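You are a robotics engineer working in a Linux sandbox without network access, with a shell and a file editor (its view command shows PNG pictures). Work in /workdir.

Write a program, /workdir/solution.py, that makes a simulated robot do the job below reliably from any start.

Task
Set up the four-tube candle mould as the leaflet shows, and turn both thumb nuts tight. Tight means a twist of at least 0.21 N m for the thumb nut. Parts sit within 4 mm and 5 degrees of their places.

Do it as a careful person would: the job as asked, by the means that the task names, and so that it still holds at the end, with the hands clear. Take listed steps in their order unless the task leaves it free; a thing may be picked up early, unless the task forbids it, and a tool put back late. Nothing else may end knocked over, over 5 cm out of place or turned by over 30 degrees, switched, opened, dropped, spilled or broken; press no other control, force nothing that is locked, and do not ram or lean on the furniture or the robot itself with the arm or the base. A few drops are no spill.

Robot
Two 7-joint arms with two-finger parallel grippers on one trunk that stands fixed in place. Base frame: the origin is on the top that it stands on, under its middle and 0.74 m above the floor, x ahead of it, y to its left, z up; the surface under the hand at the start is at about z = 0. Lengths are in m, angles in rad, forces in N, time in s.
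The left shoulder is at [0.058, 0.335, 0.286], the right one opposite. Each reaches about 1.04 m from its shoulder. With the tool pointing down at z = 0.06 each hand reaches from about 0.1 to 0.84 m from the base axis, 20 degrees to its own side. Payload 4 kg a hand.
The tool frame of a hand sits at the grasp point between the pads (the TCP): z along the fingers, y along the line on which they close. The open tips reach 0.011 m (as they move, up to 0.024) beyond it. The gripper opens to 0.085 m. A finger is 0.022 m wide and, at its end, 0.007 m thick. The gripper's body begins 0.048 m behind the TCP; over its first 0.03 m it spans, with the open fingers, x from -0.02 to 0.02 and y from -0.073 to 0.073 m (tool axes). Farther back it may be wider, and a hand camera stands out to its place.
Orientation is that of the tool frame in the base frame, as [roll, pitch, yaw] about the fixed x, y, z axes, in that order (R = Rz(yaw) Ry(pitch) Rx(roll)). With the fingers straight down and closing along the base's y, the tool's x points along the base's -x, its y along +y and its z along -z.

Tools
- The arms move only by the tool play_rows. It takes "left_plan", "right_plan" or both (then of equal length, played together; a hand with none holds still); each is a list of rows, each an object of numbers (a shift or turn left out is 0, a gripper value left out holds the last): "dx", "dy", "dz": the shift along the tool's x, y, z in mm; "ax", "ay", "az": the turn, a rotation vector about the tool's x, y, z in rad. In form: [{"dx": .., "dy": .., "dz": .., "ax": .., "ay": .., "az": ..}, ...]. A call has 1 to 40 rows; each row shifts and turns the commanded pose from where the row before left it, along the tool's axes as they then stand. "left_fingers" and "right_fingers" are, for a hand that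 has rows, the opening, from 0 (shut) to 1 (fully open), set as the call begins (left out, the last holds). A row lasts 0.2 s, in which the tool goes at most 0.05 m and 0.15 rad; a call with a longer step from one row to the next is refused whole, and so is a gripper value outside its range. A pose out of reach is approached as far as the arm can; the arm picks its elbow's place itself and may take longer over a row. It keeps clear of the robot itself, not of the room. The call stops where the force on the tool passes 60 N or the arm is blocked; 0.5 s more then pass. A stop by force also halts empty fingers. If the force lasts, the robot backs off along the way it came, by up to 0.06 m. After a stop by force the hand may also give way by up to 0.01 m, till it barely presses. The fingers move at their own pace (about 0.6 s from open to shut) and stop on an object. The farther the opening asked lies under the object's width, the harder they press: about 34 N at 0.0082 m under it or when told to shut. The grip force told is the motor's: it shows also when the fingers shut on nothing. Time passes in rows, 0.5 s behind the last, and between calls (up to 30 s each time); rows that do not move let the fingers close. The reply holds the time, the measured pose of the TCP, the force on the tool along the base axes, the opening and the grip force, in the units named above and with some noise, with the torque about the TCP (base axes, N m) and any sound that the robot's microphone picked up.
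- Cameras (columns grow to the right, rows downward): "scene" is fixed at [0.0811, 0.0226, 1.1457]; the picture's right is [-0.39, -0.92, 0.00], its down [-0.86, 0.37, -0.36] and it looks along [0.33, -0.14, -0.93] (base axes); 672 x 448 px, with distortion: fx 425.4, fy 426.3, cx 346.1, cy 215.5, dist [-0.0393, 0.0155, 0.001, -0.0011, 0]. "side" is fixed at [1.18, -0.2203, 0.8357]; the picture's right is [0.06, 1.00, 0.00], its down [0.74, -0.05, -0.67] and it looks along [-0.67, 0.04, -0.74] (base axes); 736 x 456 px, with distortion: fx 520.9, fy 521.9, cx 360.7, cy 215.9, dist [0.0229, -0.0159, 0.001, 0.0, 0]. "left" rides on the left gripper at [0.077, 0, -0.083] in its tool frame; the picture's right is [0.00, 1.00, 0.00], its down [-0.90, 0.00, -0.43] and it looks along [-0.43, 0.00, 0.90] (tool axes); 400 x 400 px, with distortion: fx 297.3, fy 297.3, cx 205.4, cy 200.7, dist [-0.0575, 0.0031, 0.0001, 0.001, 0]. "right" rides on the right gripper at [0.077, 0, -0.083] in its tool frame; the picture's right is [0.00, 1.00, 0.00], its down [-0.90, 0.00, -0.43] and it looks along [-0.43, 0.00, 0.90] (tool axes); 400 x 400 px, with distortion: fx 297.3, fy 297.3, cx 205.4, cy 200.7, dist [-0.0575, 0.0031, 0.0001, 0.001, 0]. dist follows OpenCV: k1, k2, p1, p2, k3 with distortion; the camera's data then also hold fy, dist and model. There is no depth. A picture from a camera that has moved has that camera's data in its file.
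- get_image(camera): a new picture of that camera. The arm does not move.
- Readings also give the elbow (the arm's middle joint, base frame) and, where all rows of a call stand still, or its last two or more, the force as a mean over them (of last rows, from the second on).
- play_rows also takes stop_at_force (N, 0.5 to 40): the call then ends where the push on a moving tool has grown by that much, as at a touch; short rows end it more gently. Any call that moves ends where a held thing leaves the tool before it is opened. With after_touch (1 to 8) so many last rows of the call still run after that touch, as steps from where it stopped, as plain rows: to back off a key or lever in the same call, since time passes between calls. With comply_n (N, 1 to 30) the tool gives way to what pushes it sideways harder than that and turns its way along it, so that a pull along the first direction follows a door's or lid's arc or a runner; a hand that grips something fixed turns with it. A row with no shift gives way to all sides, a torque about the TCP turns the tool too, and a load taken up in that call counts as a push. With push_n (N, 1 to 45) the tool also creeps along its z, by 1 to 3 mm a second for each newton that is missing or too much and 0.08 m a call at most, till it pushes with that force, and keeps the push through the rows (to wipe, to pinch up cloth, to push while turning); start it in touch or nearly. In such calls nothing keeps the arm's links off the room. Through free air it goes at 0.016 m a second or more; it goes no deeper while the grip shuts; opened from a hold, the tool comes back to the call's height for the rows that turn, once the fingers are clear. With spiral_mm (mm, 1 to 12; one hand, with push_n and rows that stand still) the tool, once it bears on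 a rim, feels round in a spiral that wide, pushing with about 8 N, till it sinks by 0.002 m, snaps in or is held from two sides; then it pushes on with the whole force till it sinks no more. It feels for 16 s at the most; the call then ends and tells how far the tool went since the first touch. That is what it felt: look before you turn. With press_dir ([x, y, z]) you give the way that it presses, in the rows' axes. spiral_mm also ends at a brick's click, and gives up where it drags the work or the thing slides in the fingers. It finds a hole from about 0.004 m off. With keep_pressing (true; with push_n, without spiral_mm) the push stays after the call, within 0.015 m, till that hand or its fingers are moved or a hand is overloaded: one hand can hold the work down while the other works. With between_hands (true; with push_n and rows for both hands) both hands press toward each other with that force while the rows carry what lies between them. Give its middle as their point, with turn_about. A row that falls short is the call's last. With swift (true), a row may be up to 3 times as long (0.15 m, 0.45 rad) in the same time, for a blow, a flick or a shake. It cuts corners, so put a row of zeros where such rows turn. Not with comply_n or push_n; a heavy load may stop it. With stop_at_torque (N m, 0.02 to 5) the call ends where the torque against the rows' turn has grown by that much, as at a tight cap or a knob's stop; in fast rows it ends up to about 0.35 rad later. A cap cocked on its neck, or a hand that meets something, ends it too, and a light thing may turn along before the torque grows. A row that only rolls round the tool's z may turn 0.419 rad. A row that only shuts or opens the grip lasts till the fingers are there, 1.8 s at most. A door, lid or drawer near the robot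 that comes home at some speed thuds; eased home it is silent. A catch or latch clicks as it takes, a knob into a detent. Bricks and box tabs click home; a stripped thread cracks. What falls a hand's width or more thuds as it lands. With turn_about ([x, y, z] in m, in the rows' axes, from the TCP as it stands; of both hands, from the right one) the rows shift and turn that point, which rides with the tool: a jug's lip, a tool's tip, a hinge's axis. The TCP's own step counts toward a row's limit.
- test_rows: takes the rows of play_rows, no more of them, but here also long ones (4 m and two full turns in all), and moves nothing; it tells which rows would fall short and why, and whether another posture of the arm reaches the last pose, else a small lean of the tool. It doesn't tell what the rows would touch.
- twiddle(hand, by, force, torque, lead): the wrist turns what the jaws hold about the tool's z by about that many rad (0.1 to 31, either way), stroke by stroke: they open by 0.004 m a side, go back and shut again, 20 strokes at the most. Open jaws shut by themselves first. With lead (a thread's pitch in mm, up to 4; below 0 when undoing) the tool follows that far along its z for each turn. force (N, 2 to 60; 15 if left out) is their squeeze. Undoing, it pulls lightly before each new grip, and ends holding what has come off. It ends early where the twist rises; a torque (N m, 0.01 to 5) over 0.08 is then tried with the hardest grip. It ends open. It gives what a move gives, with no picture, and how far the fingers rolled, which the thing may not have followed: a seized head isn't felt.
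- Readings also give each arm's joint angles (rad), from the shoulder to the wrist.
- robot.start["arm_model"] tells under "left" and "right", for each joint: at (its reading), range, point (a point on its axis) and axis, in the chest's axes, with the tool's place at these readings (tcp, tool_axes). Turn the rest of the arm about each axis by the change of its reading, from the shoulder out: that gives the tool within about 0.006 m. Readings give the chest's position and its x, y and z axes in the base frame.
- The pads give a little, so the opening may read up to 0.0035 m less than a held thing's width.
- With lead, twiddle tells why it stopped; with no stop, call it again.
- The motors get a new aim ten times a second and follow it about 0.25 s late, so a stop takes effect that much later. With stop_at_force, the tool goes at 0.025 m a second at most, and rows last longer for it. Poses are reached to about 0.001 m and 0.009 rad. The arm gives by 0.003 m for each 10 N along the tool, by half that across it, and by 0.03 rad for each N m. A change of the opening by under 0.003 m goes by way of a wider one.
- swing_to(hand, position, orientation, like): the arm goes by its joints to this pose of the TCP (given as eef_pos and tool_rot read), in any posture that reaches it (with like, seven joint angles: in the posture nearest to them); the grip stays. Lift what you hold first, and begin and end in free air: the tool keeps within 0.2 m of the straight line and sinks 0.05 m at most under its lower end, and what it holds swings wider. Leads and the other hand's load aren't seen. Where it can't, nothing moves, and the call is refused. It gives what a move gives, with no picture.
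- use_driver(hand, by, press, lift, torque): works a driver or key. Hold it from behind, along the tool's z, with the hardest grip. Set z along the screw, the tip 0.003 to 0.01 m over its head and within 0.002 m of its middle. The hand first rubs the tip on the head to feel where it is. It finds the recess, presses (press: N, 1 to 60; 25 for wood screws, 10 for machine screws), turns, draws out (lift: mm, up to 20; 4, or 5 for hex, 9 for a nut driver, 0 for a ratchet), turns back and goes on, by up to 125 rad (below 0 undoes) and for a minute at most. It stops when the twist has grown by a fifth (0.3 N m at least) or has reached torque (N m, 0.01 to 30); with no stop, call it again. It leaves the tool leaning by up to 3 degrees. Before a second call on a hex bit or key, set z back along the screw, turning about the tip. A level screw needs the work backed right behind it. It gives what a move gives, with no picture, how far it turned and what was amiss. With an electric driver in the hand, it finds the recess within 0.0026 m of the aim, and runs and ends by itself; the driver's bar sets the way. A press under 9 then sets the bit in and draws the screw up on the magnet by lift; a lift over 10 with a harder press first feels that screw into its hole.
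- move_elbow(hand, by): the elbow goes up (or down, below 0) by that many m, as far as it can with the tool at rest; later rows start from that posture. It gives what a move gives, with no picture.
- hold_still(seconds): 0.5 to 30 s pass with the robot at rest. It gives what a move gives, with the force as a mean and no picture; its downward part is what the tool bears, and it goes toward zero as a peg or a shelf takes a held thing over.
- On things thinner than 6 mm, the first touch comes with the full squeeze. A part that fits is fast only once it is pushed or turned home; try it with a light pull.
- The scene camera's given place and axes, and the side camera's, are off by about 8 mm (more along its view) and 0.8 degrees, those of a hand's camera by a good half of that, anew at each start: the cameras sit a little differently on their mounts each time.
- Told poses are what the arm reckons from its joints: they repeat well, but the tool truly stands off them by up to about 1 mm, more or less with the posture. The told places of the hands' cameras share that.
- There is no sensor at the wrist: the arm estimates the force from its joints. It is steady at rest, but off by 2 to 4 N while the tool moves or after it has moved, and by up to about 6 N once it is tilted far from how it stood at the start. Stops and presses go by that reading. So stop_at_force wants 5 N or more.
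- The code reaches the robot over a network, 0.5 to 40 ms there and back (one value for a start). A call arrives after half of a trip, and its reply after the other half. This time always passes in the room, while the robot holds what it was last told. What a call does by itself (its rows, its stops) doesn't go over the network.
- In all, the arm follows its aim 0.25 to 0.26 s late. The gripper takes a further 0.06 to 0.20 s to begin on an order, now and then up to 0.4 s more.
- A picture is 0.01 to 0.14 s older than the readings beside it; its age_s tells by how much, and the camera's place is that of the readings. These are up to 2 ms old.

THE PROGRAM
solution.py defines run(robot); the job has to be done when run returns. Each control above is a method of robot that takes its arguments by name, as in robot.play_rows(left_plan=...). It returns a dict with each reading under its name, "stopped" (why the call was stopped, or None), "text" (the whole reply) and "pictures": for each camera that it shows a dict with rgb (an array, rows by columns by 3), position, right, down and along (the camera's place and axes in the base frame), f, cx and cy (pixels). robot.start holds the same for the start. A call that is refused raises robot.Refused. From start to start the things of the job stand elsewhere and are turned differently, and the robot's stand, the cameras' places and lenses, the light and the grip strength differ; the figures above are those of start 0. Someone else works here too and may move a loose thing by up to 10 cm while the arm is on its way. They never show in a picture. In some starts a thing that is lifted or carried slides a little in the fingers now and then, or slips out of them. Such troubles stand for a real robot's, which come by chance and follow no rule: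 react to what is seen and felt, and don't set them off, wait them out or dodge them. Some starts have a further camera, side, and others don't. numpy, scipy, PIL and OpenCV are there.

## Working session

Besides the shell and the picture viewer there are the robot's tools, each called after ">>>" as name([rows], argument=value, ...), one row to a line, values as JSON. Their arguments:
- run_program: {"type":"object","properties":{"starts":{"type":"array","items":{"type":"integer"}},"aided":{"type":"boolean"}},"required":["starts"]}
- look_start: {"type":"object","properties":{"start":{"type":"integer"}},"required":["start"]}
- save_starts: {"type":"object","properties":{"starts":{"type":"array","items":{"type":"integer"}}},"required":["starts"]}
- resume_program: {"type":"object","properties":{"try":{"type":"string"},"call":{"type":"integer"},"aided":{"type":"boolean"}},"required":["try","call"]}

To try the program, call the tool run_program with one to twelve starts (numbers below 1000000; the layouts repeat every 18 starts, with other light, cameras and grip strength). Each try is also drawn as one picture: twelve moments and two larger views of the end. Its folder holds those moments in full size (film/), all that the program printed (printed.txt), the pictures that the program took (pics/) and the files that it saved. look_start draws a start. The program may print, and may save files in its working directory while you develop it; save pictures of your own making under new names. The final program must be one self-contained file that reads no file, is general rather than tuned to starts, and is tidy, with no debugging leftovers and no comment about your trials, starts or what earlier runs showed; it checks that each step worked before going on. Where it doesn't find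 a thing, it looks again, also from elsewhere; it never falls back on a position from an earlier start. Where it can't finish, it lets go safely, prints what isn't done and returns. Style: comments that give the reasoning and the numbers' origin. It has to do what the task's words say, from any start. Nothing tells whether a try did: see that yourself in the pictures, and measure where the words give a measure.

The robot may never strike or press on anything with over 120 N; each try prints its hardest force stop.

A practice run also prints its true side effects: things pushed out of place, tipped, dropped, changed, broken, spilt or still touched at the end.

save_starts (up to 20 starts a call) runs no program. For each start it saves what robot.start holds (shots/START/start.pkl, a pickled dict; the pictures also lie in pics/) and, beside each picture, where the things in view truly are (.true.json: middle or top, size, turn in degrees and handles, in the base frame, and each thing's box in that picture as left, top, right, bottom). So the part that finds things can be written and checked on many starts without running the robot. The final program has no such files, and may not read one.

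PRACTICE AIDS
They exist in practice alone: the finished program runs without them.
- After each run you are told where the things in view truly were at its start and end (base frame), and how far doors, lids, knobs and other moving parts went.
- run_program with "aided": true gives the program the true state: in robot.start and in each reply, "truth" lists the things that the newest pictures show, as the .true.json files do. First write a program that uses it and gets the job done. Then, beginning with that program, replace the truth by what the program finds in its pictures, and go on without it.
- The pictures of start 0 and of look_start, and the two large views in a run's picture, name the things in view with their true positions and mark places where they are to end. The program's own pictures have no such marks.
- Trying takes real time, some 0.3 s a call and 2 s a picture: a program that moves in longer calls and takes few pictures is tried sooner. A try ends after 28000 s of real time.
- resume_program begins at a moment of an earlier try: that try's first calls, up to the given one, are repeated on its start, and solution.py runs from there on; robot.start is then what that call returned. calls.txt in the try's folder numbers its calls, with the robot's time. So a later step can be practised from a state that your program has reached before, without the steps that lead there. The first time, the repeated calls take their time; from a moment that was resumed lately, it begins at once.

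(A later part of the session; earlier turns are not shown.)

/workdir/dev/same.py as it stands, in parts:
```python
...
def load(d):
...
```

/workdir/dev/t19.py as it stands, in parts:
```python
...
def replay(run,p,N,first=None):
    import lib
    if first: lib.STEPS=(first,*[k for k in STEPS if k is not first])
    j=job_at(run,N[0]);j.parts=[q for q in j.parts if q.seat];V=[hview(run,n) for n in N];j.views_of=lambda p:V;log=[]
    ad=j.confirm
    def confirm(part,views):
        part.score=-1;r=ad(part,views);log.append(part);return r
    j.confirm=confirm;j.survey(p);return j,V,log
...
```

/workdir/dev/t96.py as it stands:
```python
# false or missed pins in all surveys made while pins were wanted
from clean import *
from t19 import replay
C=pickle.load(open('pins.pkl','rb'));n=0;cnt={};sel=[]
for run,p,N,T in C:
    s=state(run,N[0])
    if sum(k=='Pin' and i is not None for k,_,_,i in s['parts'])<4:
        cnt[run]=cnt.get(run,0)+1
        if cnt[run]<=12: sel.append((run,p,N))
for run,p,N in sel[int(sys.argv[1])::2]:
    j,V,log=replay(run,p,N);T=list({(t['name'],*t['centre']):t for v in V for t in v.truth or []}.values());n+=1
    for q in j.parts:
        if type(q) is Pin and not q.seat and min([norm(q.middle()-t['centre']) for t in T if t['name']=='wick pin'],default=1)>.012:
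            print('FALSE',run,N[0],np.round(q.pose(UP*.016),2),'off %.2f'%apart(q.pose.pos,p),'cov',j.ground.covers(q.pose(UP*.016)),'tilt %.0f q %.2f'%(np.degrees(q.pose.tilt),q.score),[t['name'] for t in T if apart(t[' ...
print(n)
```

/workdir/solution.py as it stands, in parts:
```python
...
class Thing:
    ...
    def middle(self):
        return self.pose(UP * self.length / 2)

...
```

```bash
cd /workdir/dev; sed -n 1,340p src/40_job.py
```

```text
# ----------------------------------------------------------------------------------------------- what is where

STEPS = (Pin, Tube, Spacer, Plate, Nut)  # the leaflet's order
AHEAD = (0.47, 0.0)  # the middle of the zone that both hands reach


class Bench:
    """What is known of the mould and its parts, and the looking that keeps it true."""

    def __init__(self, robot):
        self.robot = robot
        self.space = Space()
        self.arms = [Arm(robot, name, self.space) for name in ("left", "right")]
        self.arm = self.arms[0]  # the one at work; the other is parked
        self.base = None
        self.parts, self.pegs = [], []
        self.leads = []  # places that are worth a look
        self.attempts = {}  # for each kind, where the hand has gone for one
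        self.cluttered = False  # a fallen part lies on the mould, which can't be checked till that is out of the way
        self.ground = None  # the last survey

    def things(self):
        return [self.base] + self.parts + self.pegs

    def vacant(self, kind):
        return [seat for seat in kind.seats if all(part.seat is not seat for part in self.parts)]

    def wanted(self):
        """The kinds that are still missing, in their order."""
        return [kind for kind in STEPS if self.vacant(kind)]

    def forget(self, *parts):
        self.parts = [part for part in self.parts if part not in parts]

    def on_base(self, part):
        points = self.base.pose.inverse()(np.vstack(part.bodies()))
        return (abs(points[:, :2]) < (0.145, 0.045)).all(1).any()

    def other(self, arm):
        return self.arms[arm is self.arms[0]]

    def use(self, arm):
        if arm is not self.arm:
            self.arm.park()
            self.arm = arm
        return arm

    def overview(self):
        """Views from the fixed cameras, with both arms out of the way."""
        for arm in self.arms[::-1]:
            arm.park()
        cameras = [name for name in ("scene", "side") if name in self.robot.start["pictures"]]
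        views = [View(self.robot.get_image(camera=name)["pictures"][name]) for name in cameras]
        for view in views:
            self.space.carve(view)
        return views

    def in_range(self, place):
        return place[0] > 0.05 and apart(place, AHEAD) < 0.55

    def table_places(self):
        """Places 0.24 m apart, so that surveys of them overlap, all over the table that has been seen."""
        cells = self.space.cells[::12, ::12, 0][self.space.free[::12, ::12, 0]]
        return sorted(filter(self.in_range, cells), key=lambda cell: apart(cell, AHEAD))

    def view_from(self, arm, tool):
        self.use(arm).travel(tool)
        if arm.gap < 0.08:
            arm.set_gap(FULL_GAP)
        view = arm.look()
        self.space.carve(view)
        return view

    def views_of(self, place):
        """Three views of a place by the hand that has it easier; none if neither gets there."""
        options = {arm: arm.vantages(at(place, 0.02)) for arm in self.arms}
        costs = {arm: sum(cost for cost, _, _ in options[arm]) + 1.5 * (arm is not self.arm) for arm in self.arms}
        arm = min(costs, key=costs.get)
        try:
            return [self.view_from(arm, tool) for _, tool, _ in options[arm] if costs[arm] < 15]
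        except Trouble:
            return []

    def spot_base(self):
        """The base, roughly: from the fixed cameras, or else by going over the table with the hands."""
        for place in [None] + self.table_places():
            for view in self.overview() if place is None else self.views_of(place):
                for pose in slabs(view, "green", 0.015, 0.28, 0.08):
                    if self.in_range(pose.pos):
                        return pose.at_height(0)
        raise Trouble("the mould base is nowhere to be seen")

    def calibrate(self, arm):
        """Fit the hand camera's mount and the base's pose together.

        The mount's error turns with the hand and the base does not, so views with the hand twisted by 80 degrees
        either way, and with the base in different parts of the picture, tell the two apart.
        """
        arm.mount, views = np.zeros(6), []
        for distance, twist, side, out, aside in ((0.45, 0, 0, 0, 0), (0.37, 1.4, 0.2, 0, 0.07),
                                                  (0.36, 0, -0.2, -0.35, -0.09), (0.37, -1.4, 0, 0, 0),
                                                  (0.35, 0, 0, 0.2, 0.09)):
            across = about_z(heading(self.base.pose.pos - arm.shoulder) + twist)[:, 1]
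            target = self.base.pose(UP * BASE_TOP) + across * aside
            views.append(self.view_from(arm, arm.vantage(target, distance, twist, side, out)[1]))
            if len(views) == 1:
                self.base.pose = (slabs(views[0], "green", 0.017, 0.28, 0.08) or [self.spot_base()])[0].at_height(0)
        studs = self.base.bodies()[1:]
        pose = fit(views, self.base.edges, self.base.pose, [0.01, 0.01, 0.0005, 0, 0, 0.05] + [0.005] * 3 + [0.01] * 3,
                   (18, 14, 10, 7, 5, 3, 2, 1.5), studs, mount=arm.mount)
        if support(views, self.base.edges, pose, studs)[0] < 0.7:
            raise Trouble(f"the {arm.name} hand's pictures of the base do not agree")
        self.base.pose = pose.at_height(0)

    def place_base(self, pose):
        self.base.pose = pose
        for part in self.parts:
            if part.seat:
                part.pose = pose @ part.seat

    def track_base(self, views):
        """The base is loose and may be moved, so it is measured anew whenever it is in view."""
        known = self.base.pose
        seen = (pose for view in views for pose in slabs(view, "green", 0.017, 0.28, 0.08))
        for guess in chain([known], seen):
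            self.place_base(Pose(at(guess.pos, 0), about_z(wrap(guess.yaw - known.yaw, np.pi)) @ known.rot))
            found = self.base.refit(views, self.parts, 0.003 if guess is known else 0.02)
            self.place_base(self.base.pose if found else known)
            if found:
                return True
        return False

    def survey(self, place):
        """Replace what is known of the loose parts round a place by what is seen there now."""
        views = self.views_of(place)
        if not views:
            return
        if apart(place, self.base.pose.pos) < 0.2:
            self.track_base(views)
        survey = self.ground = Survey(views, place)
        self.parts = [part for part in self.parts if part.seat or not survey.covers(part.middle())]
        guesses = [kind(pose) for kind in self.wanted() for pose in kind.guesses(survey)]
        for kind in self.wanted()[:1]:  # the kind in hand may also have fallen, or be in its seat after all
            places = [self.base.pose @ seat for seat in self.vacant(kind)]
            guesses += map(kind, chain(places, kind.fallen(survey, places)))
        seen = [part for part in guesses if survey.covers(part.middle()) and self.confirm(part, views)]
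        # Of rivals for one spot the best stays. Pins come last, since a nut looks like a plug but has a hole to show.
        for part in sorted(seen, key=lambda part: (isinstance(part, Pin), -part.score)):
            if not any(part.excludes(other) for other in self.parts):
                self.parts.append(part)
                part.seat = next((seat for seat in self.vacant(type(part)) if part.sits(self.base.pose @ seat)), None)

    def confirm(self, part, views):
        """Fit a guess, and accept it if outline and colour bear it out and it could rest there."""
        others = [other for other in self.parts if apart(other.middle(), part.middle()) > 0.02]
        tilt = 0.2 if part.pose.tilt > 0.1 else part.cant * self.on_base(part)
        if not part.refit(views, others, 0.006, (-0.01, 0.009), tilt):
            return False
        doubt = self.space.doubt(part.middle() + circle(0.03, 0, n=8))  # high on the leaflet, which pictures the parts
        part.score *= part.tint(views)
        sunk = -part.lowest()
        part.settle()
        return (doubt < 0.7 and part.score > part.least + 0.3 * doubt and sunk < 0.006 + 0.01 * np.sin(part.pose.tilt)
                and part.lowest() < (STUD_TOP + 0.01 if self.on_base(part) else 0.035))

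    def hints(self, views):
        """Where the fixed cameras show a patch like a board, the plate, or a pin or nut."""
        places, around = [], circle(0.03, 0.02, n=8)
        for colour, least, most in (("blue", 0.15, 0.36), ("red", 0.035, 0.32), ("brass", 0.015, 0.07)):
            spots = [pose.pos for view in views for length, width, area, pose in view.patches(colour, 0.015)
                     if least < width and length < most and area > 0.4 * length * width]
            for spot in sorted(filter(self.in_range, spots), key=lambda spot: apart(spot, self.arm.shoulder)):
                if self.space.doubt(spot + around) < 0.4 and all(apart(spot, place) > 0.17 for place in places):
                    places.append(spot)
        return places

    def search(self):
        """Places to survey, the likeliest first."""
        while self.leads:
            yield self.leads.pop(0)
        yield from self.hints(self.overview())
        yield self.base.pose.pos
        yield from self.table_places()

    def find(self, kind):
        """The next loose part of a kind to go for; None if the search shows that all of them are seated."""
        def rank(part):  # a spot with two failures has to wait; what has fallen is cleared first
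            failures = sum(apart(part.middle(), place) < 0.02 for place in self.attempts[kind])
            return failures // 2, not self.on_base(part), not part.upright(), apart(part.pose.pos, self.base.pose.pos)

        places = self.search()
        while self.vacant(kind):
            loose = [part for part in self.parts if isinstance(part, kind) and not part.seat]
            best = min(loose, key=rank, default=None)
            # Two failures (four, if it is seen very clearly) may mean a false sighting: look for a better one first.
            place = None if best and rank(best)[0] <= (best.score > 0.8) else next(places, None)
            if place is not None:
                self.survey(place)
                if best and not any(map(best.excludes, self.parts)):  # a poor view from there does not disprove it
                    self.parts.append(best)
            elif best:
                return best
            else:
                raise Trouble(f"no {kind.name} is to be seen")

    def in_place(self, part, seat, views):
        part.pose = self.base.pose @ seat
        return self.confirm(part, views) and part.sits(self.base.pose @ seat)

    def inspect(self, part, seat):
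        """Whether fresh views show a part in a seat."""
        views = self.views_of(self.base.pose(seat.pos / 2))
        self.track_base(views)
        return self.in_place(part, seat, views)

    def review(self):
        """Check every seated part that lies open, as a fall may have knocked it; then again what that uncovers."""
        for _ in range(2):
            views = self.views_of(self.base.pose.pos)
            self.track_base(views)
            seated = [part for part in self.parts if part.seat]
            doubts = [part for part in seated if not any(other.covers(part) for other in seated)
                      and not self.in_place(part, part.seat, views) and not self.inspect(part, part.seat)]
            strays = [part for part in self.parts if not part.seat and type(part) in self.wanted()[:1]]
            self.cluttered = bool(doubts) and any(map(self.on_base, strays))
            if self.cluttered or not doubts:
                return
            self.forget(*doubts)
            self.survey(self.base.pose.pos)


# ---------------------------------------------------------------------------------------------- handling parts

MEETING = np.array([0.42, 0.0, 0.41])  # where one hand passes a part to the other, high over everything
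BACK = Pose(-UP * 0.1)  # a hand drawn back from there along its fingers
# Where a part is tried, in units of its play: twice at the aim, then on two rings that leave no gap.
HOPS = np.vstack([np.zeros((2, 3)), circle(1, 0, n=6), circle(2, 0, n=10)])


def from_above(grip):
    """Whether a part that is held so can be lowered into the mould: the hand is within 40 degrees of its top."""
    return grip.axis[2] < -0.75


class Hands(Bench):
    """Choosing a grip, and taking, passing, inserting and putting down a part."""

    def __init__(self, robot):
        super().__init__(robot)
        self.origins = {}  # for each kind, the poses from which one has been taken

    def effort(self, arm, tool, gap, cloud):
        """The cost of coming down to a pose: the arm's strain there and above, tight room (under 7 mm), doubt."""
        if not (arm.reaches(tool) and arm.reaches(tool.shifted(UP * 0.035))):
            return np.inf
        bulk = tool(HAND_BULK)
        room = clearance(tool, gap, cloud) if bulk[:, 2].min() > -0.005 else 0.0
        if room < 0.001:
            return np.inf
        strain = max(arm.strain(tool), arm.strain(arm.within_reach(tool.at_height(0.32))))
        return strain + (max(0.0, 0.007 - room) / 0.002) ** 2 + 200 * self.space.doubt(bulk)

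    def cloud(self, part):
        """Points of everything but the part."""
        return np.vstack([body for thing in self.things() if thing is not part for body in thing.bodies()])

    def plan_put(self, arm, part, grip, goals):
        """The cost and the pose of the easiest goal for a held part. Over the mould it has to come straight down."""
        options, cloud = [(np.inf, None)], self.cloud(part)
        for place, spin in product(goals, part.spins()):
            goal = place @ Pose(np.zeros(3), about_z(spin))
            tool = goal @ grip
            top = tool.shifted(UP * (CLEAR + 0.005 - goal.pos[2]))
            if (goal.tilt < 0.1 or not spin) and (arm.reaches(top) or apart(goal.pos, self.base.pose.pos) > 0.13):
                options.append((self.effort(arm, tool, part.jaws(grip)[0] + LOOSE, cloud), goal))
        return min(options, key=lambda option: option[0])

    def picks(self, part):
        """(cost, arm, the part's pose, grip) for each way to take it, cheapest first; a slanting lift costs extra."""
        around, picks = np.vstack([self.cloud(part)] + part.bodies()), []
        for (pose, grip, dislike), arm in product(part.grips(), self.arms):
            tool = pose @ grip
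            top = tool.shifted(UP * (CLEAR - part.pose.pos[2]))
            cost = self.effort(arm, tool, part.jaws(grip)[1], around) + 30 * apart(arm.within_reach(top).pos, top.pos)
            picks.append((cost + dislike + 0.5 * (arm is not self.arm), arm, pose, grip))
        return sorted((pick for pick in picks if pick[0] < 40), key=lambda pick: pick[0])

    def plan(self, part, place):
        """The arm, pose and grip that are cheapest for taking a part and putting it in, by a second hand if need be."""
        least, best, tried = np.inf, None, set()
        for cost, arm, pose, grip in self.picks(part):
            # Grips on a round part that differ only by a spin are put in alike, so the cheapest stands for them all.
            key = (arm, *np.round([grip.rot[2, 0] * 20, grip.rot[2, 2] * 20, grip.pos[2] * 100]))
            if cost < least and not (part.round and key in tried):
                tried.add(key)
                putter, last = arm, grip
                if not from_above(grip):
                    putter, last = self.other(arm), next(part.counter_grips(grip), None)
                cost += min(self.plan_put(putter, part, last, [place])[0], 40) if last else np.inf
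                if cost < least:
                    least, best = cost, (arm, pose, grip)
        if not best:
            raise Trouble(f"the {part.name} cannot be taken as it lies")
        return best

    def examine(self, nut):
        """Settle which way up a nut lies; that shows only from close by."""
        picks, views = self.picks(nut), []
        for _, arm, pose, grip in picks:
            tool = (pose @ grip).shifted(UP * 0.035)
            fresh = all(norm((tool @ arm.lens).pos - view.camera.pos) > 0.1 for view in views)
            if arm is picks[0][1] and fresh and len(views) < 3:
                self.use(arm).travel(tool)
                arm.set_gap(nut.opening)
                arm.plumb(tool)
                views.append(arm.look())
        rivals = [Nut(pose) for pose in chain([nut.pose], nut.attitudes(nut.pose(UP * 0.009)))]
        for rival in rivals:
            rival.least = 0.3  # from so near, the knurls roughen the outline
        rivals = [rival for rival in rivals if self.confirm(rival, views) and rival.faces_agree(views)]
        if not rivals:
            raise Trouble("it is not clear how the thumb nut lies")
        nut.pose = max(rivals, key=lambda rival: rival.score).pose

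    def remeasure(self, part):
        """A fallen part may have been found half hidden at a survey's edge: fit it again in views centred on it."""
        again = type(part)(part.pose)
        if self.confirm(again, self.views_of(part.middle())):
            part.pose = again.pose

    def fetch(self, arm, part, grip):
        """Take a part up. It is looked at twice on the way down, the last time from 12 mm, in case it has moved."""
        opening = part.jaws(grip)[1]
        self.use(arm).travel(part.pose @ grip)
        arm.set_gap(opening)
        for _ in range(2):
            known = part.pose
            seen = part.refit([arm.look()], [other for other in self.parts if not other.seat], 0.005)
```

```bash
cd /workdir/dev; sed -n 340,660p src/40_job.py
```

```text
            seen = part.refit([arm.look()], [other for other in self.parts if not other.seat], 0.005)
            part.pose = part.pose.shifted(known.axis * (known.axis @ (known.pos - part.pose.pos)))  # only sideways
            tool = part.pose @ grip
            tips = min(tool(body)[:, 2].min() for body in fingers(opening))
            arm.plumb(tool.shifted(UP * (part.highest() + 0.012 - tips)))
        if not seen:
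            raise Trouble(f"the {part.name} is not where it was seen")
        if arm.feel(tool):  # near the end, that is just the ground beside it
            if arm.tool.pos[2] > tool.pos[2] + part.under + 0.01:
                raise Trouble(f"the fingers met something over the {part.name}")
            arm.move([arm.aim.shifted(UP * 0.002)])
        if part.pose.tilt < 0.1 and part.length > 0.1 and 0.005 < part.lowest() < 0.015 and not self.on_base(part):
            self.pegs.append(Peg(Pose(at(part.pose.pos, BOARD))))
        self.origins.setdefault(type(part), []).append(part.pose)
        arm.take(part, grip)
        arm.plumb(arm.aim.shifted(UP * 0.025), step=0.008)  # slowly, till it is off its holder
        arm.rise()

    def check_hold(self, view):
        """Correct the pose of the part in the fingers; the answer is whether the view shows it."""
        arm, part = self.arm, self.arm.part
        seen = part.refit_held(view)
        arm.hold = arm.tool.inverse() @ part.pose
        return seen

    def take_aim(self, seat):
        """Measure the held part and its target in one picture, so that the errors of arm and camera drop out."""
        view, part = self.arm.look(), self.arm.part
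        if not part.target and not self.track_base([view]):
            raise Trouble("the base is not where it was seen")
        seen = self.check_hold(view)
        if part.target:
            expected = (self.base.pose @ seat).at_height(0)
            target = part.target(expected)
            view.covered |= part.silhouette(view)
            in_sight = view.shows(view.project(np.vstack(target.bodies()))).mean()
            if in_sight > 0.15 and target.refit([view], [], 0.006, yaw=0.0):
                self.place_base(self.base.pose.shifted(target.pose.pos - expected.pos))
            elif in_sight > 0.4:
                raise Trouble(f"there is no {target.name} under the {part.name}")
        return seen

    def over(self, seat, height, aside=0.0):
        """The tool's pose that brings the held part's foot to a height over its seat."""
        return (self.base.pose @ seat.shifted(aside)).at_height(height) @ self.arm.hold.inverse()

    def gauge(self, seat):
        """Find how far a pin hangs below the fingers by touching it down beside its hole (radius 5 mm)."""
        arm, pin = self.arm, self.arm.part
        sides = [np.array([0, y, 0]) for y in (-0.007, 0.007)]
        aside = max(sides, key=lambda side: clearance(self.over(seat, BASE_TOP, side), pin.width, self.cloud(pin)))
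        arm.travel(self.over(seat, CLEAR, aside))
        self.track_base([arm.look()])
        arm.move([self.over(seat, CLEAR, aside)])
        if not arm.feel(self.over(seat, 0.005, aside)):
            raise Trouble("the wick pin does not meet the base")
        arm.hold = arm.tool.inverse() @ pin.pose.at_height(BASE_TOP)
        arm.move([self.over(seat, pin.entry, aside)])

    def offer(self, seat):
        """Bring the held part to just over its seat, by feel, since it may hang lower than it seems."""
        arm, part = self.arm, self.arm.part
        self.check_hold(arm.look())
        arm.travel(self.over(seat, CLEAR))
        self.take_aim(seat)
        arm.move([self.over(seat, part.pose.pos[2])])
        if arm.feel(self.over(seat, part.entry)):
            arm.move([arm.aim.shifted(UP * 0.008)])

    def insert(self, arm, part, seat):
        """Lower the held part till it bears. If that is too high, lift it and try a little to one side.

        It is not rubbed about under pressure: 3 N sideways at the top of a stud would tip the light base.
        """
        if isinstance(part, Pin):
            self.gauge(seat)
        else:
            self.offer(seat)
        for tries, aside in enumerate(HOPS * part.play):
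            if tries in (0, 1, 8) and not self.take_aim(seat) and tries == 8:  # the outer ring is not tried blind
                raise Trouble(f"the {part.name} is not seen in the hand")
            arm.move([self.over(seat, (arm.aim @ arm.hold).pos[2], aside)])
            if not arm.feel(self.over(seat, seat.pos[2] - part.high - 0.008, aside), part.push):
                raise Trouble(f"the {part.name} meets nothing at its place")
            if part.pose.pos[2] < seat.pos[2] + part.high:
                return
            arm.move([arm.aim.shifted(UP * 0.008)])
        raise Trouble(f"the {part.name} does not go into its place")

    def plan_meeting(self, giver, taker):
        """Both tools' poses and the second grip for a hand-over, each hand coming from its own side."""
        options = []
        for grip in giver.part.counter_grips(giver.hold.inverse()):
            for rot in Rotation.random(600, random_state=0).as_matrix():  # attitudes about 20 degrees apart
                tools = {giver: Pose(MEETING, rot), taker: Pose(MEETING, rot) @ giver.hold @ grip}
                inward = min(-tool.axis[1] * np.sign(arm.shoulder[1]) for arm, tool in tools.items())
                if inward > 0.3 and min(tool(HAND_BULK)[:, 2].min() for tool in tools.values()) > TALL:
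                    strain = sum(max(arm.strain(tool), arm.strain(tool @ BACK)) for arm, tool in tools.items())
                    options.append((strain - 4 * inward, tools, grip))
        if not options:
            raise Trouble(f"the {giver.part.name} cannot be passed on as it is held")
        return min(options, key=lambda option: option[0])[1:]

    def hand_over(self, part):
        """Pass a part that was picked up lying to the other hand, which takes it by its head."""
        giver, taker = self.arm, self.other(self.arm)
        tools, grip = self.plan_meeting(giver, taker)
        giver.rise(TALL if part.round else MEETING[2])  # the long plate swings low as it turns
        giver.swing(tools[giver])
        taker.set_gap(part.width + WIDE)
        try:
            taker.swing(tools[taker] @ BACK)
            if taker.feel(tools[taker]):
                raise Trouble(f"the second hand met something before the {part.name}")
            taker.take(part, grip)
            self.arm = taker
        finally:  # whichever hand does not have it withdraws
            idle = self.other(self.arm)
            idle.release()
            if norm(idle.tool.pos - tools[idle].pos) < 0.09:
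                idle.move([tools[idle] @ BACK], step=0.01)
            idle.park()

    def rests(self, part):
        """Lists of poses in which a part could be put down, the safest first: the plate's rack, wide clearings."""
        origins = self.origins[type(part)]
        if not part.round:
            yield origins[:1]
        for radius in (0.09, 0.06, 0.035) if part.round else (0.14,):
            yield [Pose(spot) for spot in self.ground.clearings(radius) if self.in_range(spot)]
        yield origins[-1:]

    def set_down(self, goal):
        arm = self.arm
        arm.travel(goal @ arm.hold.inverse())
        self.check_hold(arm.look())
        tool = goal @ arm.hold.inverse()
        arm.plumb(tool.shifted(UP * 0.06))
        arm.feel(tool.shifted(-UP * 0.012))
        arm.release()
        arm.plumb(arm.above(arm.aim), step=0.015)

    def let_go(self):
        """Empty the hand without dropping anything, and raise it."""
        arm, part = self.arm, self.arm.part
        if part:
            options = [self.plan_put(arm, part, arm.hold.inverse(), goals) for goals in self.rests(part)]
            for goal in [goal for cost, goal in options if cost < 20]:
                with suppress(Trouble):
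                    if arm.part:
                        self.set_down(goal)
        with suppress(Trouble):  # with nowhere to go, it is lowered onto whatever is below
            if arm.part:
                arm.feel(arm.aim.shifted(-UP * min(part.lowest() + 0.005, 0.19)))
        arm.release()
        arm.rise()


# ----------------------------------------------------------------------------------------------------- the job

PITCH = 0.00125  # of the M8 studs
RUN = 38.0  # the turn that takes a nut the 7.5 mm from the start of the thread down to the plate


def persist(step, *arguments):
    """Give a whole stage of the job a second chance."""
    try:
        return step(*arguments)
    except Trouble as trouble:
        print(f"Trying once more: {trouble}.")
        return step(*arguments)


class Job(Hands):
    def __init__(self, robot):
        super().__init__(robot)
        self.tight = set()  # the seats of the nuts that have borne the torque

    def install(self, part, seat):
        """Bring one part into a seat. It counts as seated only once it is seen there with the hand gone."""
        if isinstance(part, Nut):
            self.examine(part)
        elif not part.upright():
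            self.remeasure(part)
        arm, part.pose, grip = self.plan(part, self.base.pose @ seat)
        arm.failed.append(part.pose @ grip)  # stays on the list if the fetch ends in trouble
        self.fetch(arm, part, grip)
        arm.failed.pop()
        if not from_above(grip):
            self.hand_over(part)
        if self.cluttered:
            raise Trouble(f"the {part.name} has to wait till the mould is checked")
        arm = self.arm
        cost, goal = self.plan_put(arm, part, arm.hold.inverse(), [self.base.pose @ seat])
        if cost > 40:
            raise Trouble(f"the {part.name} cannot be put in as it is held")
        self.insert(arm, part, self.base.pose.inverse() @ goal)
        arm.release()
        arm.plumb(arm.above(arm.aim), step=0.015)
        if not self.inspect(part, seat):
            raise Trouble(f"the {part.name} does not sit in its place")
        part.seat = seat

    def recover(self, part, trouble):
        print(f"Looking again: {trouble}.")
        self.let_go()
        self.forget(part)
        self.survey(part.middle())
        if apart(part.middle(), self.base.pose.pos) > 0.2:
            self.survey(self.base.pose.pos)
        self.review()

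    def assemble(self):
        """Work on the earliest step that is not complete, till none is left."""
        self.attempts = {kind: [] for kind in STEPS}
        while self.wanted():
            kind = self.wanted()[0]
            part = self.find(kind)
            if part is None:
                continue
            if len(self.attempts[kind]) >= len(kind.seats) + 7:
                raise Trouble(f"too many attempts at a {kind.name}")
            self.attempts[kind].append(part.middle())
            # Far seats are filled first, so that no load passes over a seated part; one on the base takes the nearest.
            choose = min if self.on_base(part) else max
            seat = choose(self.vacant(kind), key=lambda seat: apart(self.base.pose(seat.pos), part.pose.pos))
            try:
                self.install(part, seat)
            except Trouble as trouble:
                self.recover(part, trouble)

    def plan_turning(self, nut):
        """The arm and the azimuth from which the hand has room, and the wrist has range, for strokes of half a turn."""
        def cost(option):
            arm, azimuth = option
            sweep = [Pose(nut.pose(UP * 0.02), attitude(azimuth - angle)) for angle in np.linspace(0, np.pi, 7)]
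            doubt = max(self.space.doubt(tool(HAND_BULK)) for tool in sweep)
            stretch = max(0.0, norm(arm.wrist(sweep[0])) - 0.67)
            first, last = arm.inverse(sweep[0]), arm.inverse(sweep[-1])
            if first is None or last is None or (last[6] - first[6]) * arm.sense[6] < 0:
                return np.inf
            # During the strokes the robot places the elbow itself, and the right one has the shelf beside it.
            return arm.strain(sweep[3]) + 200 * doubt + 100 * stretch + 2 * (arm.name == "right")

        return min(((arm, azimuth) for arm in self.arms for azimuth in nut.spins()), key=cost)

    def screw(self, nut):
        """Turn a nut by up to 15 rad, after which the hand is centred anew. The answer is whether it is tight."""
        if not self.inspect(nut, nut.seat):
            raise Trouble("the thumb nut does not sit on its stud")
        arm, azimuth = self.plan_turning(nut)
        self.use(arm).travel(Pose(nut.pose.pos, attitude(azimuth)))
        arm.set_gap(0.043)
        nut.refit([arm.look()], [], 0.002)
        tool = Pose(nut.pose(UP * 0.0255), attitude(azimuth))  # the tips stay 2.5 mm over the nut's foot
        arm.plumb(tool.shifted(UP * 0.02))
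        if arm.feel(tool) and arm.tool.pos[2] > tool.pos[2] + 0.006:
            raise Trouble("the fingers met something over the thumb nut")
        # Half as much again as the task's 0.21 N m is asked for. Fingers that roll on beyond the end of the thread
        # are slipping at that, so the margin is then cut down to a seventh.
        reply = arm.command("twiddle", None, hand=arm.name, by=float(np.clip(RUN + 2 - nut.turned, 3, 15)),
                            lead=PITCH * 1000, torque=float(np.interp(nut.turned - RUN, [3, 9], [0.31, 0.24])))
        nut.turned += reply["fingers rolled"]
        firm = "torque asked" in (reply["stopped"] or "")
        if firm and nut.turned < RUN / 2 and nut.pose.pos[2] > nut.seat.pos[2] - 0.003:  # cocked: back it off
            arm.command("twiddle", None, hand=arm.name, by=-max(nut.turned, 1.0), lead=-PITCH * 1000, torque=0.4)
            raise Trouble("the thumb nut binds before it is down")
        arm.plumb(arm.above(arm.aim), step=0.015)
        return firm

    def tighten(self, seat):
        self.tight.discard(seat)
        for _ in range(8):
            self.assemble()  # puts back whatever a mishap has taken off
            nut = next(part for part in self.parts if part.seat is seat)
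            try:
                if self.screw(nut):
                    return self.tight.add(seat)
            except Trouble as trouble:
                self.recover(nut, trouble)
        raise Trouble("a thumb nut does not come tight")

    def work(self):
        self.base = Base(persist(self.spot_base))
        views = self.overview()
        for arm in self.arms:
            persist(self.calibrate, arm)
        self.leads = self.hints(views)
        persist(self.assemble)
        for seat in Nut.seats * 2:  # twice round, since the second nut may press the plate away from the first
            persist(self.tighten, seat)

    def undone(self):
        missing = [f"{len(self.vacant(kind))} x {kind.name} not in place" for kind in STEPS if self.vacant(kind)]
        loose = len(Nut.seats) - len(self.tight)
        return missing + [f"{loose} x thumb nut not tight"] * bool(loose)


def run(robot):
    job = Job(robot)
    try:
        job.work()
    except Trouble as trouble:
        print(f"Stopped: {trouble}.")
        with suppress(Trouble):
            job.let_go()
    with suppress(Trouble):
        job.arm.park()
    undone = job.undone()
    print(f"Not done: {', '.join(undone)}." if undone else "The mould is set up and both thumb nuts are tight.")
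```

```bash
cd /workdir/dev; cat /tmp/bash_jobs.1000/0047fc715a22/stdout /tmp/bash_jobs.1000/0047fc715a22/stderr; cat o0.txt o1.txt; ps aux | grep python | head
```

```text
73
bash: line 322: 15391 Killed                     python t96.py 1 > o1.txt 2>&1
73
agent    15476  0.0  0.0   7696  3268 ?        S    05:18   0:00 timeout 250 python t24.py 0 5 9 13
agent    15566  0.0  0.0   4320  2688 ?        S    05:18   0:00 grep python
```

```bash
cd /workdir/dev; export OMP_NUM_THREADS=1; free -m; sleep 30; cat /tmp/bash_jobs.1000/0047fc715a22/stdout; cat t19.py | head -40; grep -n "cache" *.py | head
```

```text
               total        used        free      shared  buff/cache   available
Mem:            3984         422        3351          13         484        3562
Swap:              0           0           0
73
0 Pr2 Pr2 Pr2 Pr3 Tr2 Tr3 Tr2 Tr4 Sr2 Sr2 Pr0 Nr0l Nl0l 2s
5 Pr2 Pr2 Pr3 Pr2 Tr2 Tr2 Tr4 Tr2 Sr2 Sr2 Pr0 Nr0l Nr0l 2s
9 Pr2 Pr2 Pr2 Pr2 Tr2 Tr3 Tr2 Tr4 Sr0 Sr2 Pr0 Nr2r Nl0l 2s
13 Pr2 Pr2 Pr3 Pr2 Tr2 Tr2 Tr4 Tr2 Sr2 Sr0 Pr0 Nr0l Nl2l 2s
# replay the surveys of runs
from lib import *
def replay(run,p,N,first=None):
    import lib
    if first: lib.STEPS=(first,*[k for k in STEPS if k is not first])
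    j=job_at(run,N[0]);j.parts=[q for q in j.parts if q.seat];V=[hview(run,n) for n in N];j.views_of=lambda p:V;log=[]
    ad=j.confirm
    def confirm(part,views):
        part.score=-1;r=ad(part,views);log.append(part);return r
    j.confirm=confirm;j.survey(p);return j,V,log
if __name__=='__main__':
  G={}
  for run in sorted(os.path.basename(r) for a in sys.argv[1:] for r in glob.glob('../runs/'+a+'*')):
    last=None
    for p,N in surveys(run):
        j,V,log=replay(run,p,N);T=[t for t in {(t['name'],*t['centre']):t for v in V for t in v.truth or []}.values() if t['name'] in KIND and t['name']!='mould base'];hit=set()
        for q in log+[q for q in j.parts if q not in log]:
            c=[(norm(q.middle()-t['centre']),k) for k,t in enumerate(T) if KIND[t['name']] is type(q)];d,k=min(c,default=(1,0))
            dt=abs(np.degrees(q.pose.tilt)-T[k]['tilt']) if c else 99;dt=min(dt,abs(180-np.degrees(q.pose.tilt)-T[k]['tilt'])) if c else 99
            ok=d<.009 and dt<10
            if q in j.parts:
                if ok:
                    hit.add(k)
                    if q in log: G.setdefault((q.name,q.pose.tilt>.1),[]).append([q.score,*(q.middle()-T[k]['centre'])*1e3,dt,q.tint(V)])
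                else: print(run,N,'FALSE',q.name,q.middle()*1e3,'tint %.2f low %.3f tilt %.0f q %.2f d %.0f doubt %.2f'%(q.tint(V),q.lowest(),np.degrees(q.pose.tilt),getattr(q,'score',-1),d*1e3,j.space.doubt(q.middle()+circle(.03,0,n=8))))
            elif not ok and q.score>.38 and not any(apart(o.pose.pos,q.pose.pos)<.012 and o.score>q.score for o in j.parts if hasattr(o,'score')): G.setdefault(('near miss '+q.name,q.pose.tilt>.1),[]).append([q.score,0,0,0,0,q.tint(V)])
        for k,t in enumerate(T):
            if k not in hit and apart(t['centre'],p)<.2 and all(v.shows(v.project(t['centre'])) for v in V):
                print(run,N,'MISSED',t['name'],t['centre'],t['tilt'],[(q.name[:5],round(float(q.score),2),round(np.degrees(q.pose.tilt))) for q in log if min(apart(q.middle(),t['centre']),apart(q.pose.pos,t['centre']))<.03])
  for k,g in sorted(G.items()): g=np.array(g);print(k[0],'lying' if k[1] else '',len(g),'q',np.percentile(g[:,0],[0,10,50,100]),g[:,1:].mean(0),g[:,1:].std(0),'tint',np.percentile(g[:,-1],[0,10,50,100]))
```

```bash
cd /workdir/dev; export OMP_NUM_THREADS=1; sed -e 's/;n+=1$/;n+=1;import resource,gc,time;gc.collect();n%12 or print(n,resource.getrusage(0).ru_maxrss>>10,"MB",round(time.process_time()),flush=True)/' t96.py > t97.py; timeout 500 python t97.py 1
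```

```text
12 313 MB 17
FALSE 025_start303 342 [ 0.48 -0.05  0.03] off 0.23 cov True tilt 0 q 0.81 ['wick pin']
24 314 MB 30
36 314 MB 48
48 315 MB 62
60 315 MB 82
FALSE 036_start1025 317 [0.09 0.19 0.02] off 0.17 cov True tilt 100 q 0.36 ['thumb nut']
72 315 MB 102
72
```

```bash
cd /workdir/dev; export OMP_NUM_THREADS=1; cat > t98.py <<'E'
from clean import *
from t19 import replay
C=pickle.load(open('pins.pkl','rb'))
for run,p,N,T in C:
    if run=='025_start303' and N[0]==342:
        j,V,log=replay(run,p,N)
        for v in V:
            print([(np.round(t['centre'],3),t['tilt']) for t in v.truth or [] if t['name']=='wick pin'])
        for q in j.parts:
            if type(q) is Pin: print(q.seat is not None,np.round(q.middle(),3),np.degrees(q.pose.tilt),q.score)
E
python t98.py; cd /workdir; cat dev/src/*.py > solution.py; cp solution.py dev/final_v3.py; rm -rf dev/src_v3; cp -r dev/src dev/src_v3; python -c "import solution"; python -m pyflakes solution.py 2>&1 | head; head -40 solution.py
```

```text
[(array([0.42, 0.  , 0.08]), 0), (array([0.39, 0.02, 0.08]), 0), (array([ 0.45, -0.02,  0.08]), 0), (array([ 0.47, -0.06,  0.08]), 21)]
[(array([0.42, 0.  , 0.08]), 0), (array([0.39, 0.02, 0.08]), 0), (array([ 0.45, -0.02,  0.08]), 0), (array([ 0.47, -0.06,  0.08]), 21)]
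[(array([0.42, 0.  , 0.08]), 0), (array([0.39, 0.02, 0.08]), 0), (array([ 0.45, -0.02,  0.08]), 0), (array([ 0.47, -0.06,  0.08]), 21)]
True [ 0.45 -0.02  0.08] 8.537736462515939e-07 0.0
True [0.42 0.   0.08] 8.537736462515939e-07 0.0
True [0.39 0.02 0.08] 8.537736462515939e-07 0.0
False [ 0.48 -0.05  0.09] 8.537736462515939e-07 0.8142339871553484
python3.13: No module named pyflakes
"""Set up the four-tube candle mould and turn both thumb nuts tight.

The leaflet's order: four wick pins into the holes of the base, four tubes over the pins, two spacer sleeves
over the studs, the top plate with its pan upward, two thumb nuts with the boss downward.

The fixed cameras are off by a centimetre or more on the table, so they only tell where to look. Everything is
measured with the hand cameras, which are first calibrated on the mould's base, by fitting the known outline of
a part to its edges in the pictures. Each part is looked at again just before it is gripped, measured in the hand,
lowered by feel and inspected once it is let go. Whatever goes wrong raises Trouble, which has one remedy: put
down what is held, look at everything again and go on from what is really there.

Lengths are in m, angles in rad, forces in N. The sizes of the parts are measured on the parts, their colours on
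pictures of them; the figures for the robot come from its description or are measured on it.
"""
from contextlib import suppress
from itertools import chain, product

import cv2
import numpy as np
from scipy.spatial.transform import Rotation


class Trouble(Exception):
    """A step did not turn out as it should."""


class Refusal(Trouble):
    """The robot refused a move, so nothing has moved."""


# ---------------------------------------------------------------------------------------------------- geometry

UP = np.array([0.0, 0.0, 1.0])


def turn(rotvec):
    return cv2.Rodrigues(np.asarray(rotvec, float))[0]


def turn_of(matrix):
```

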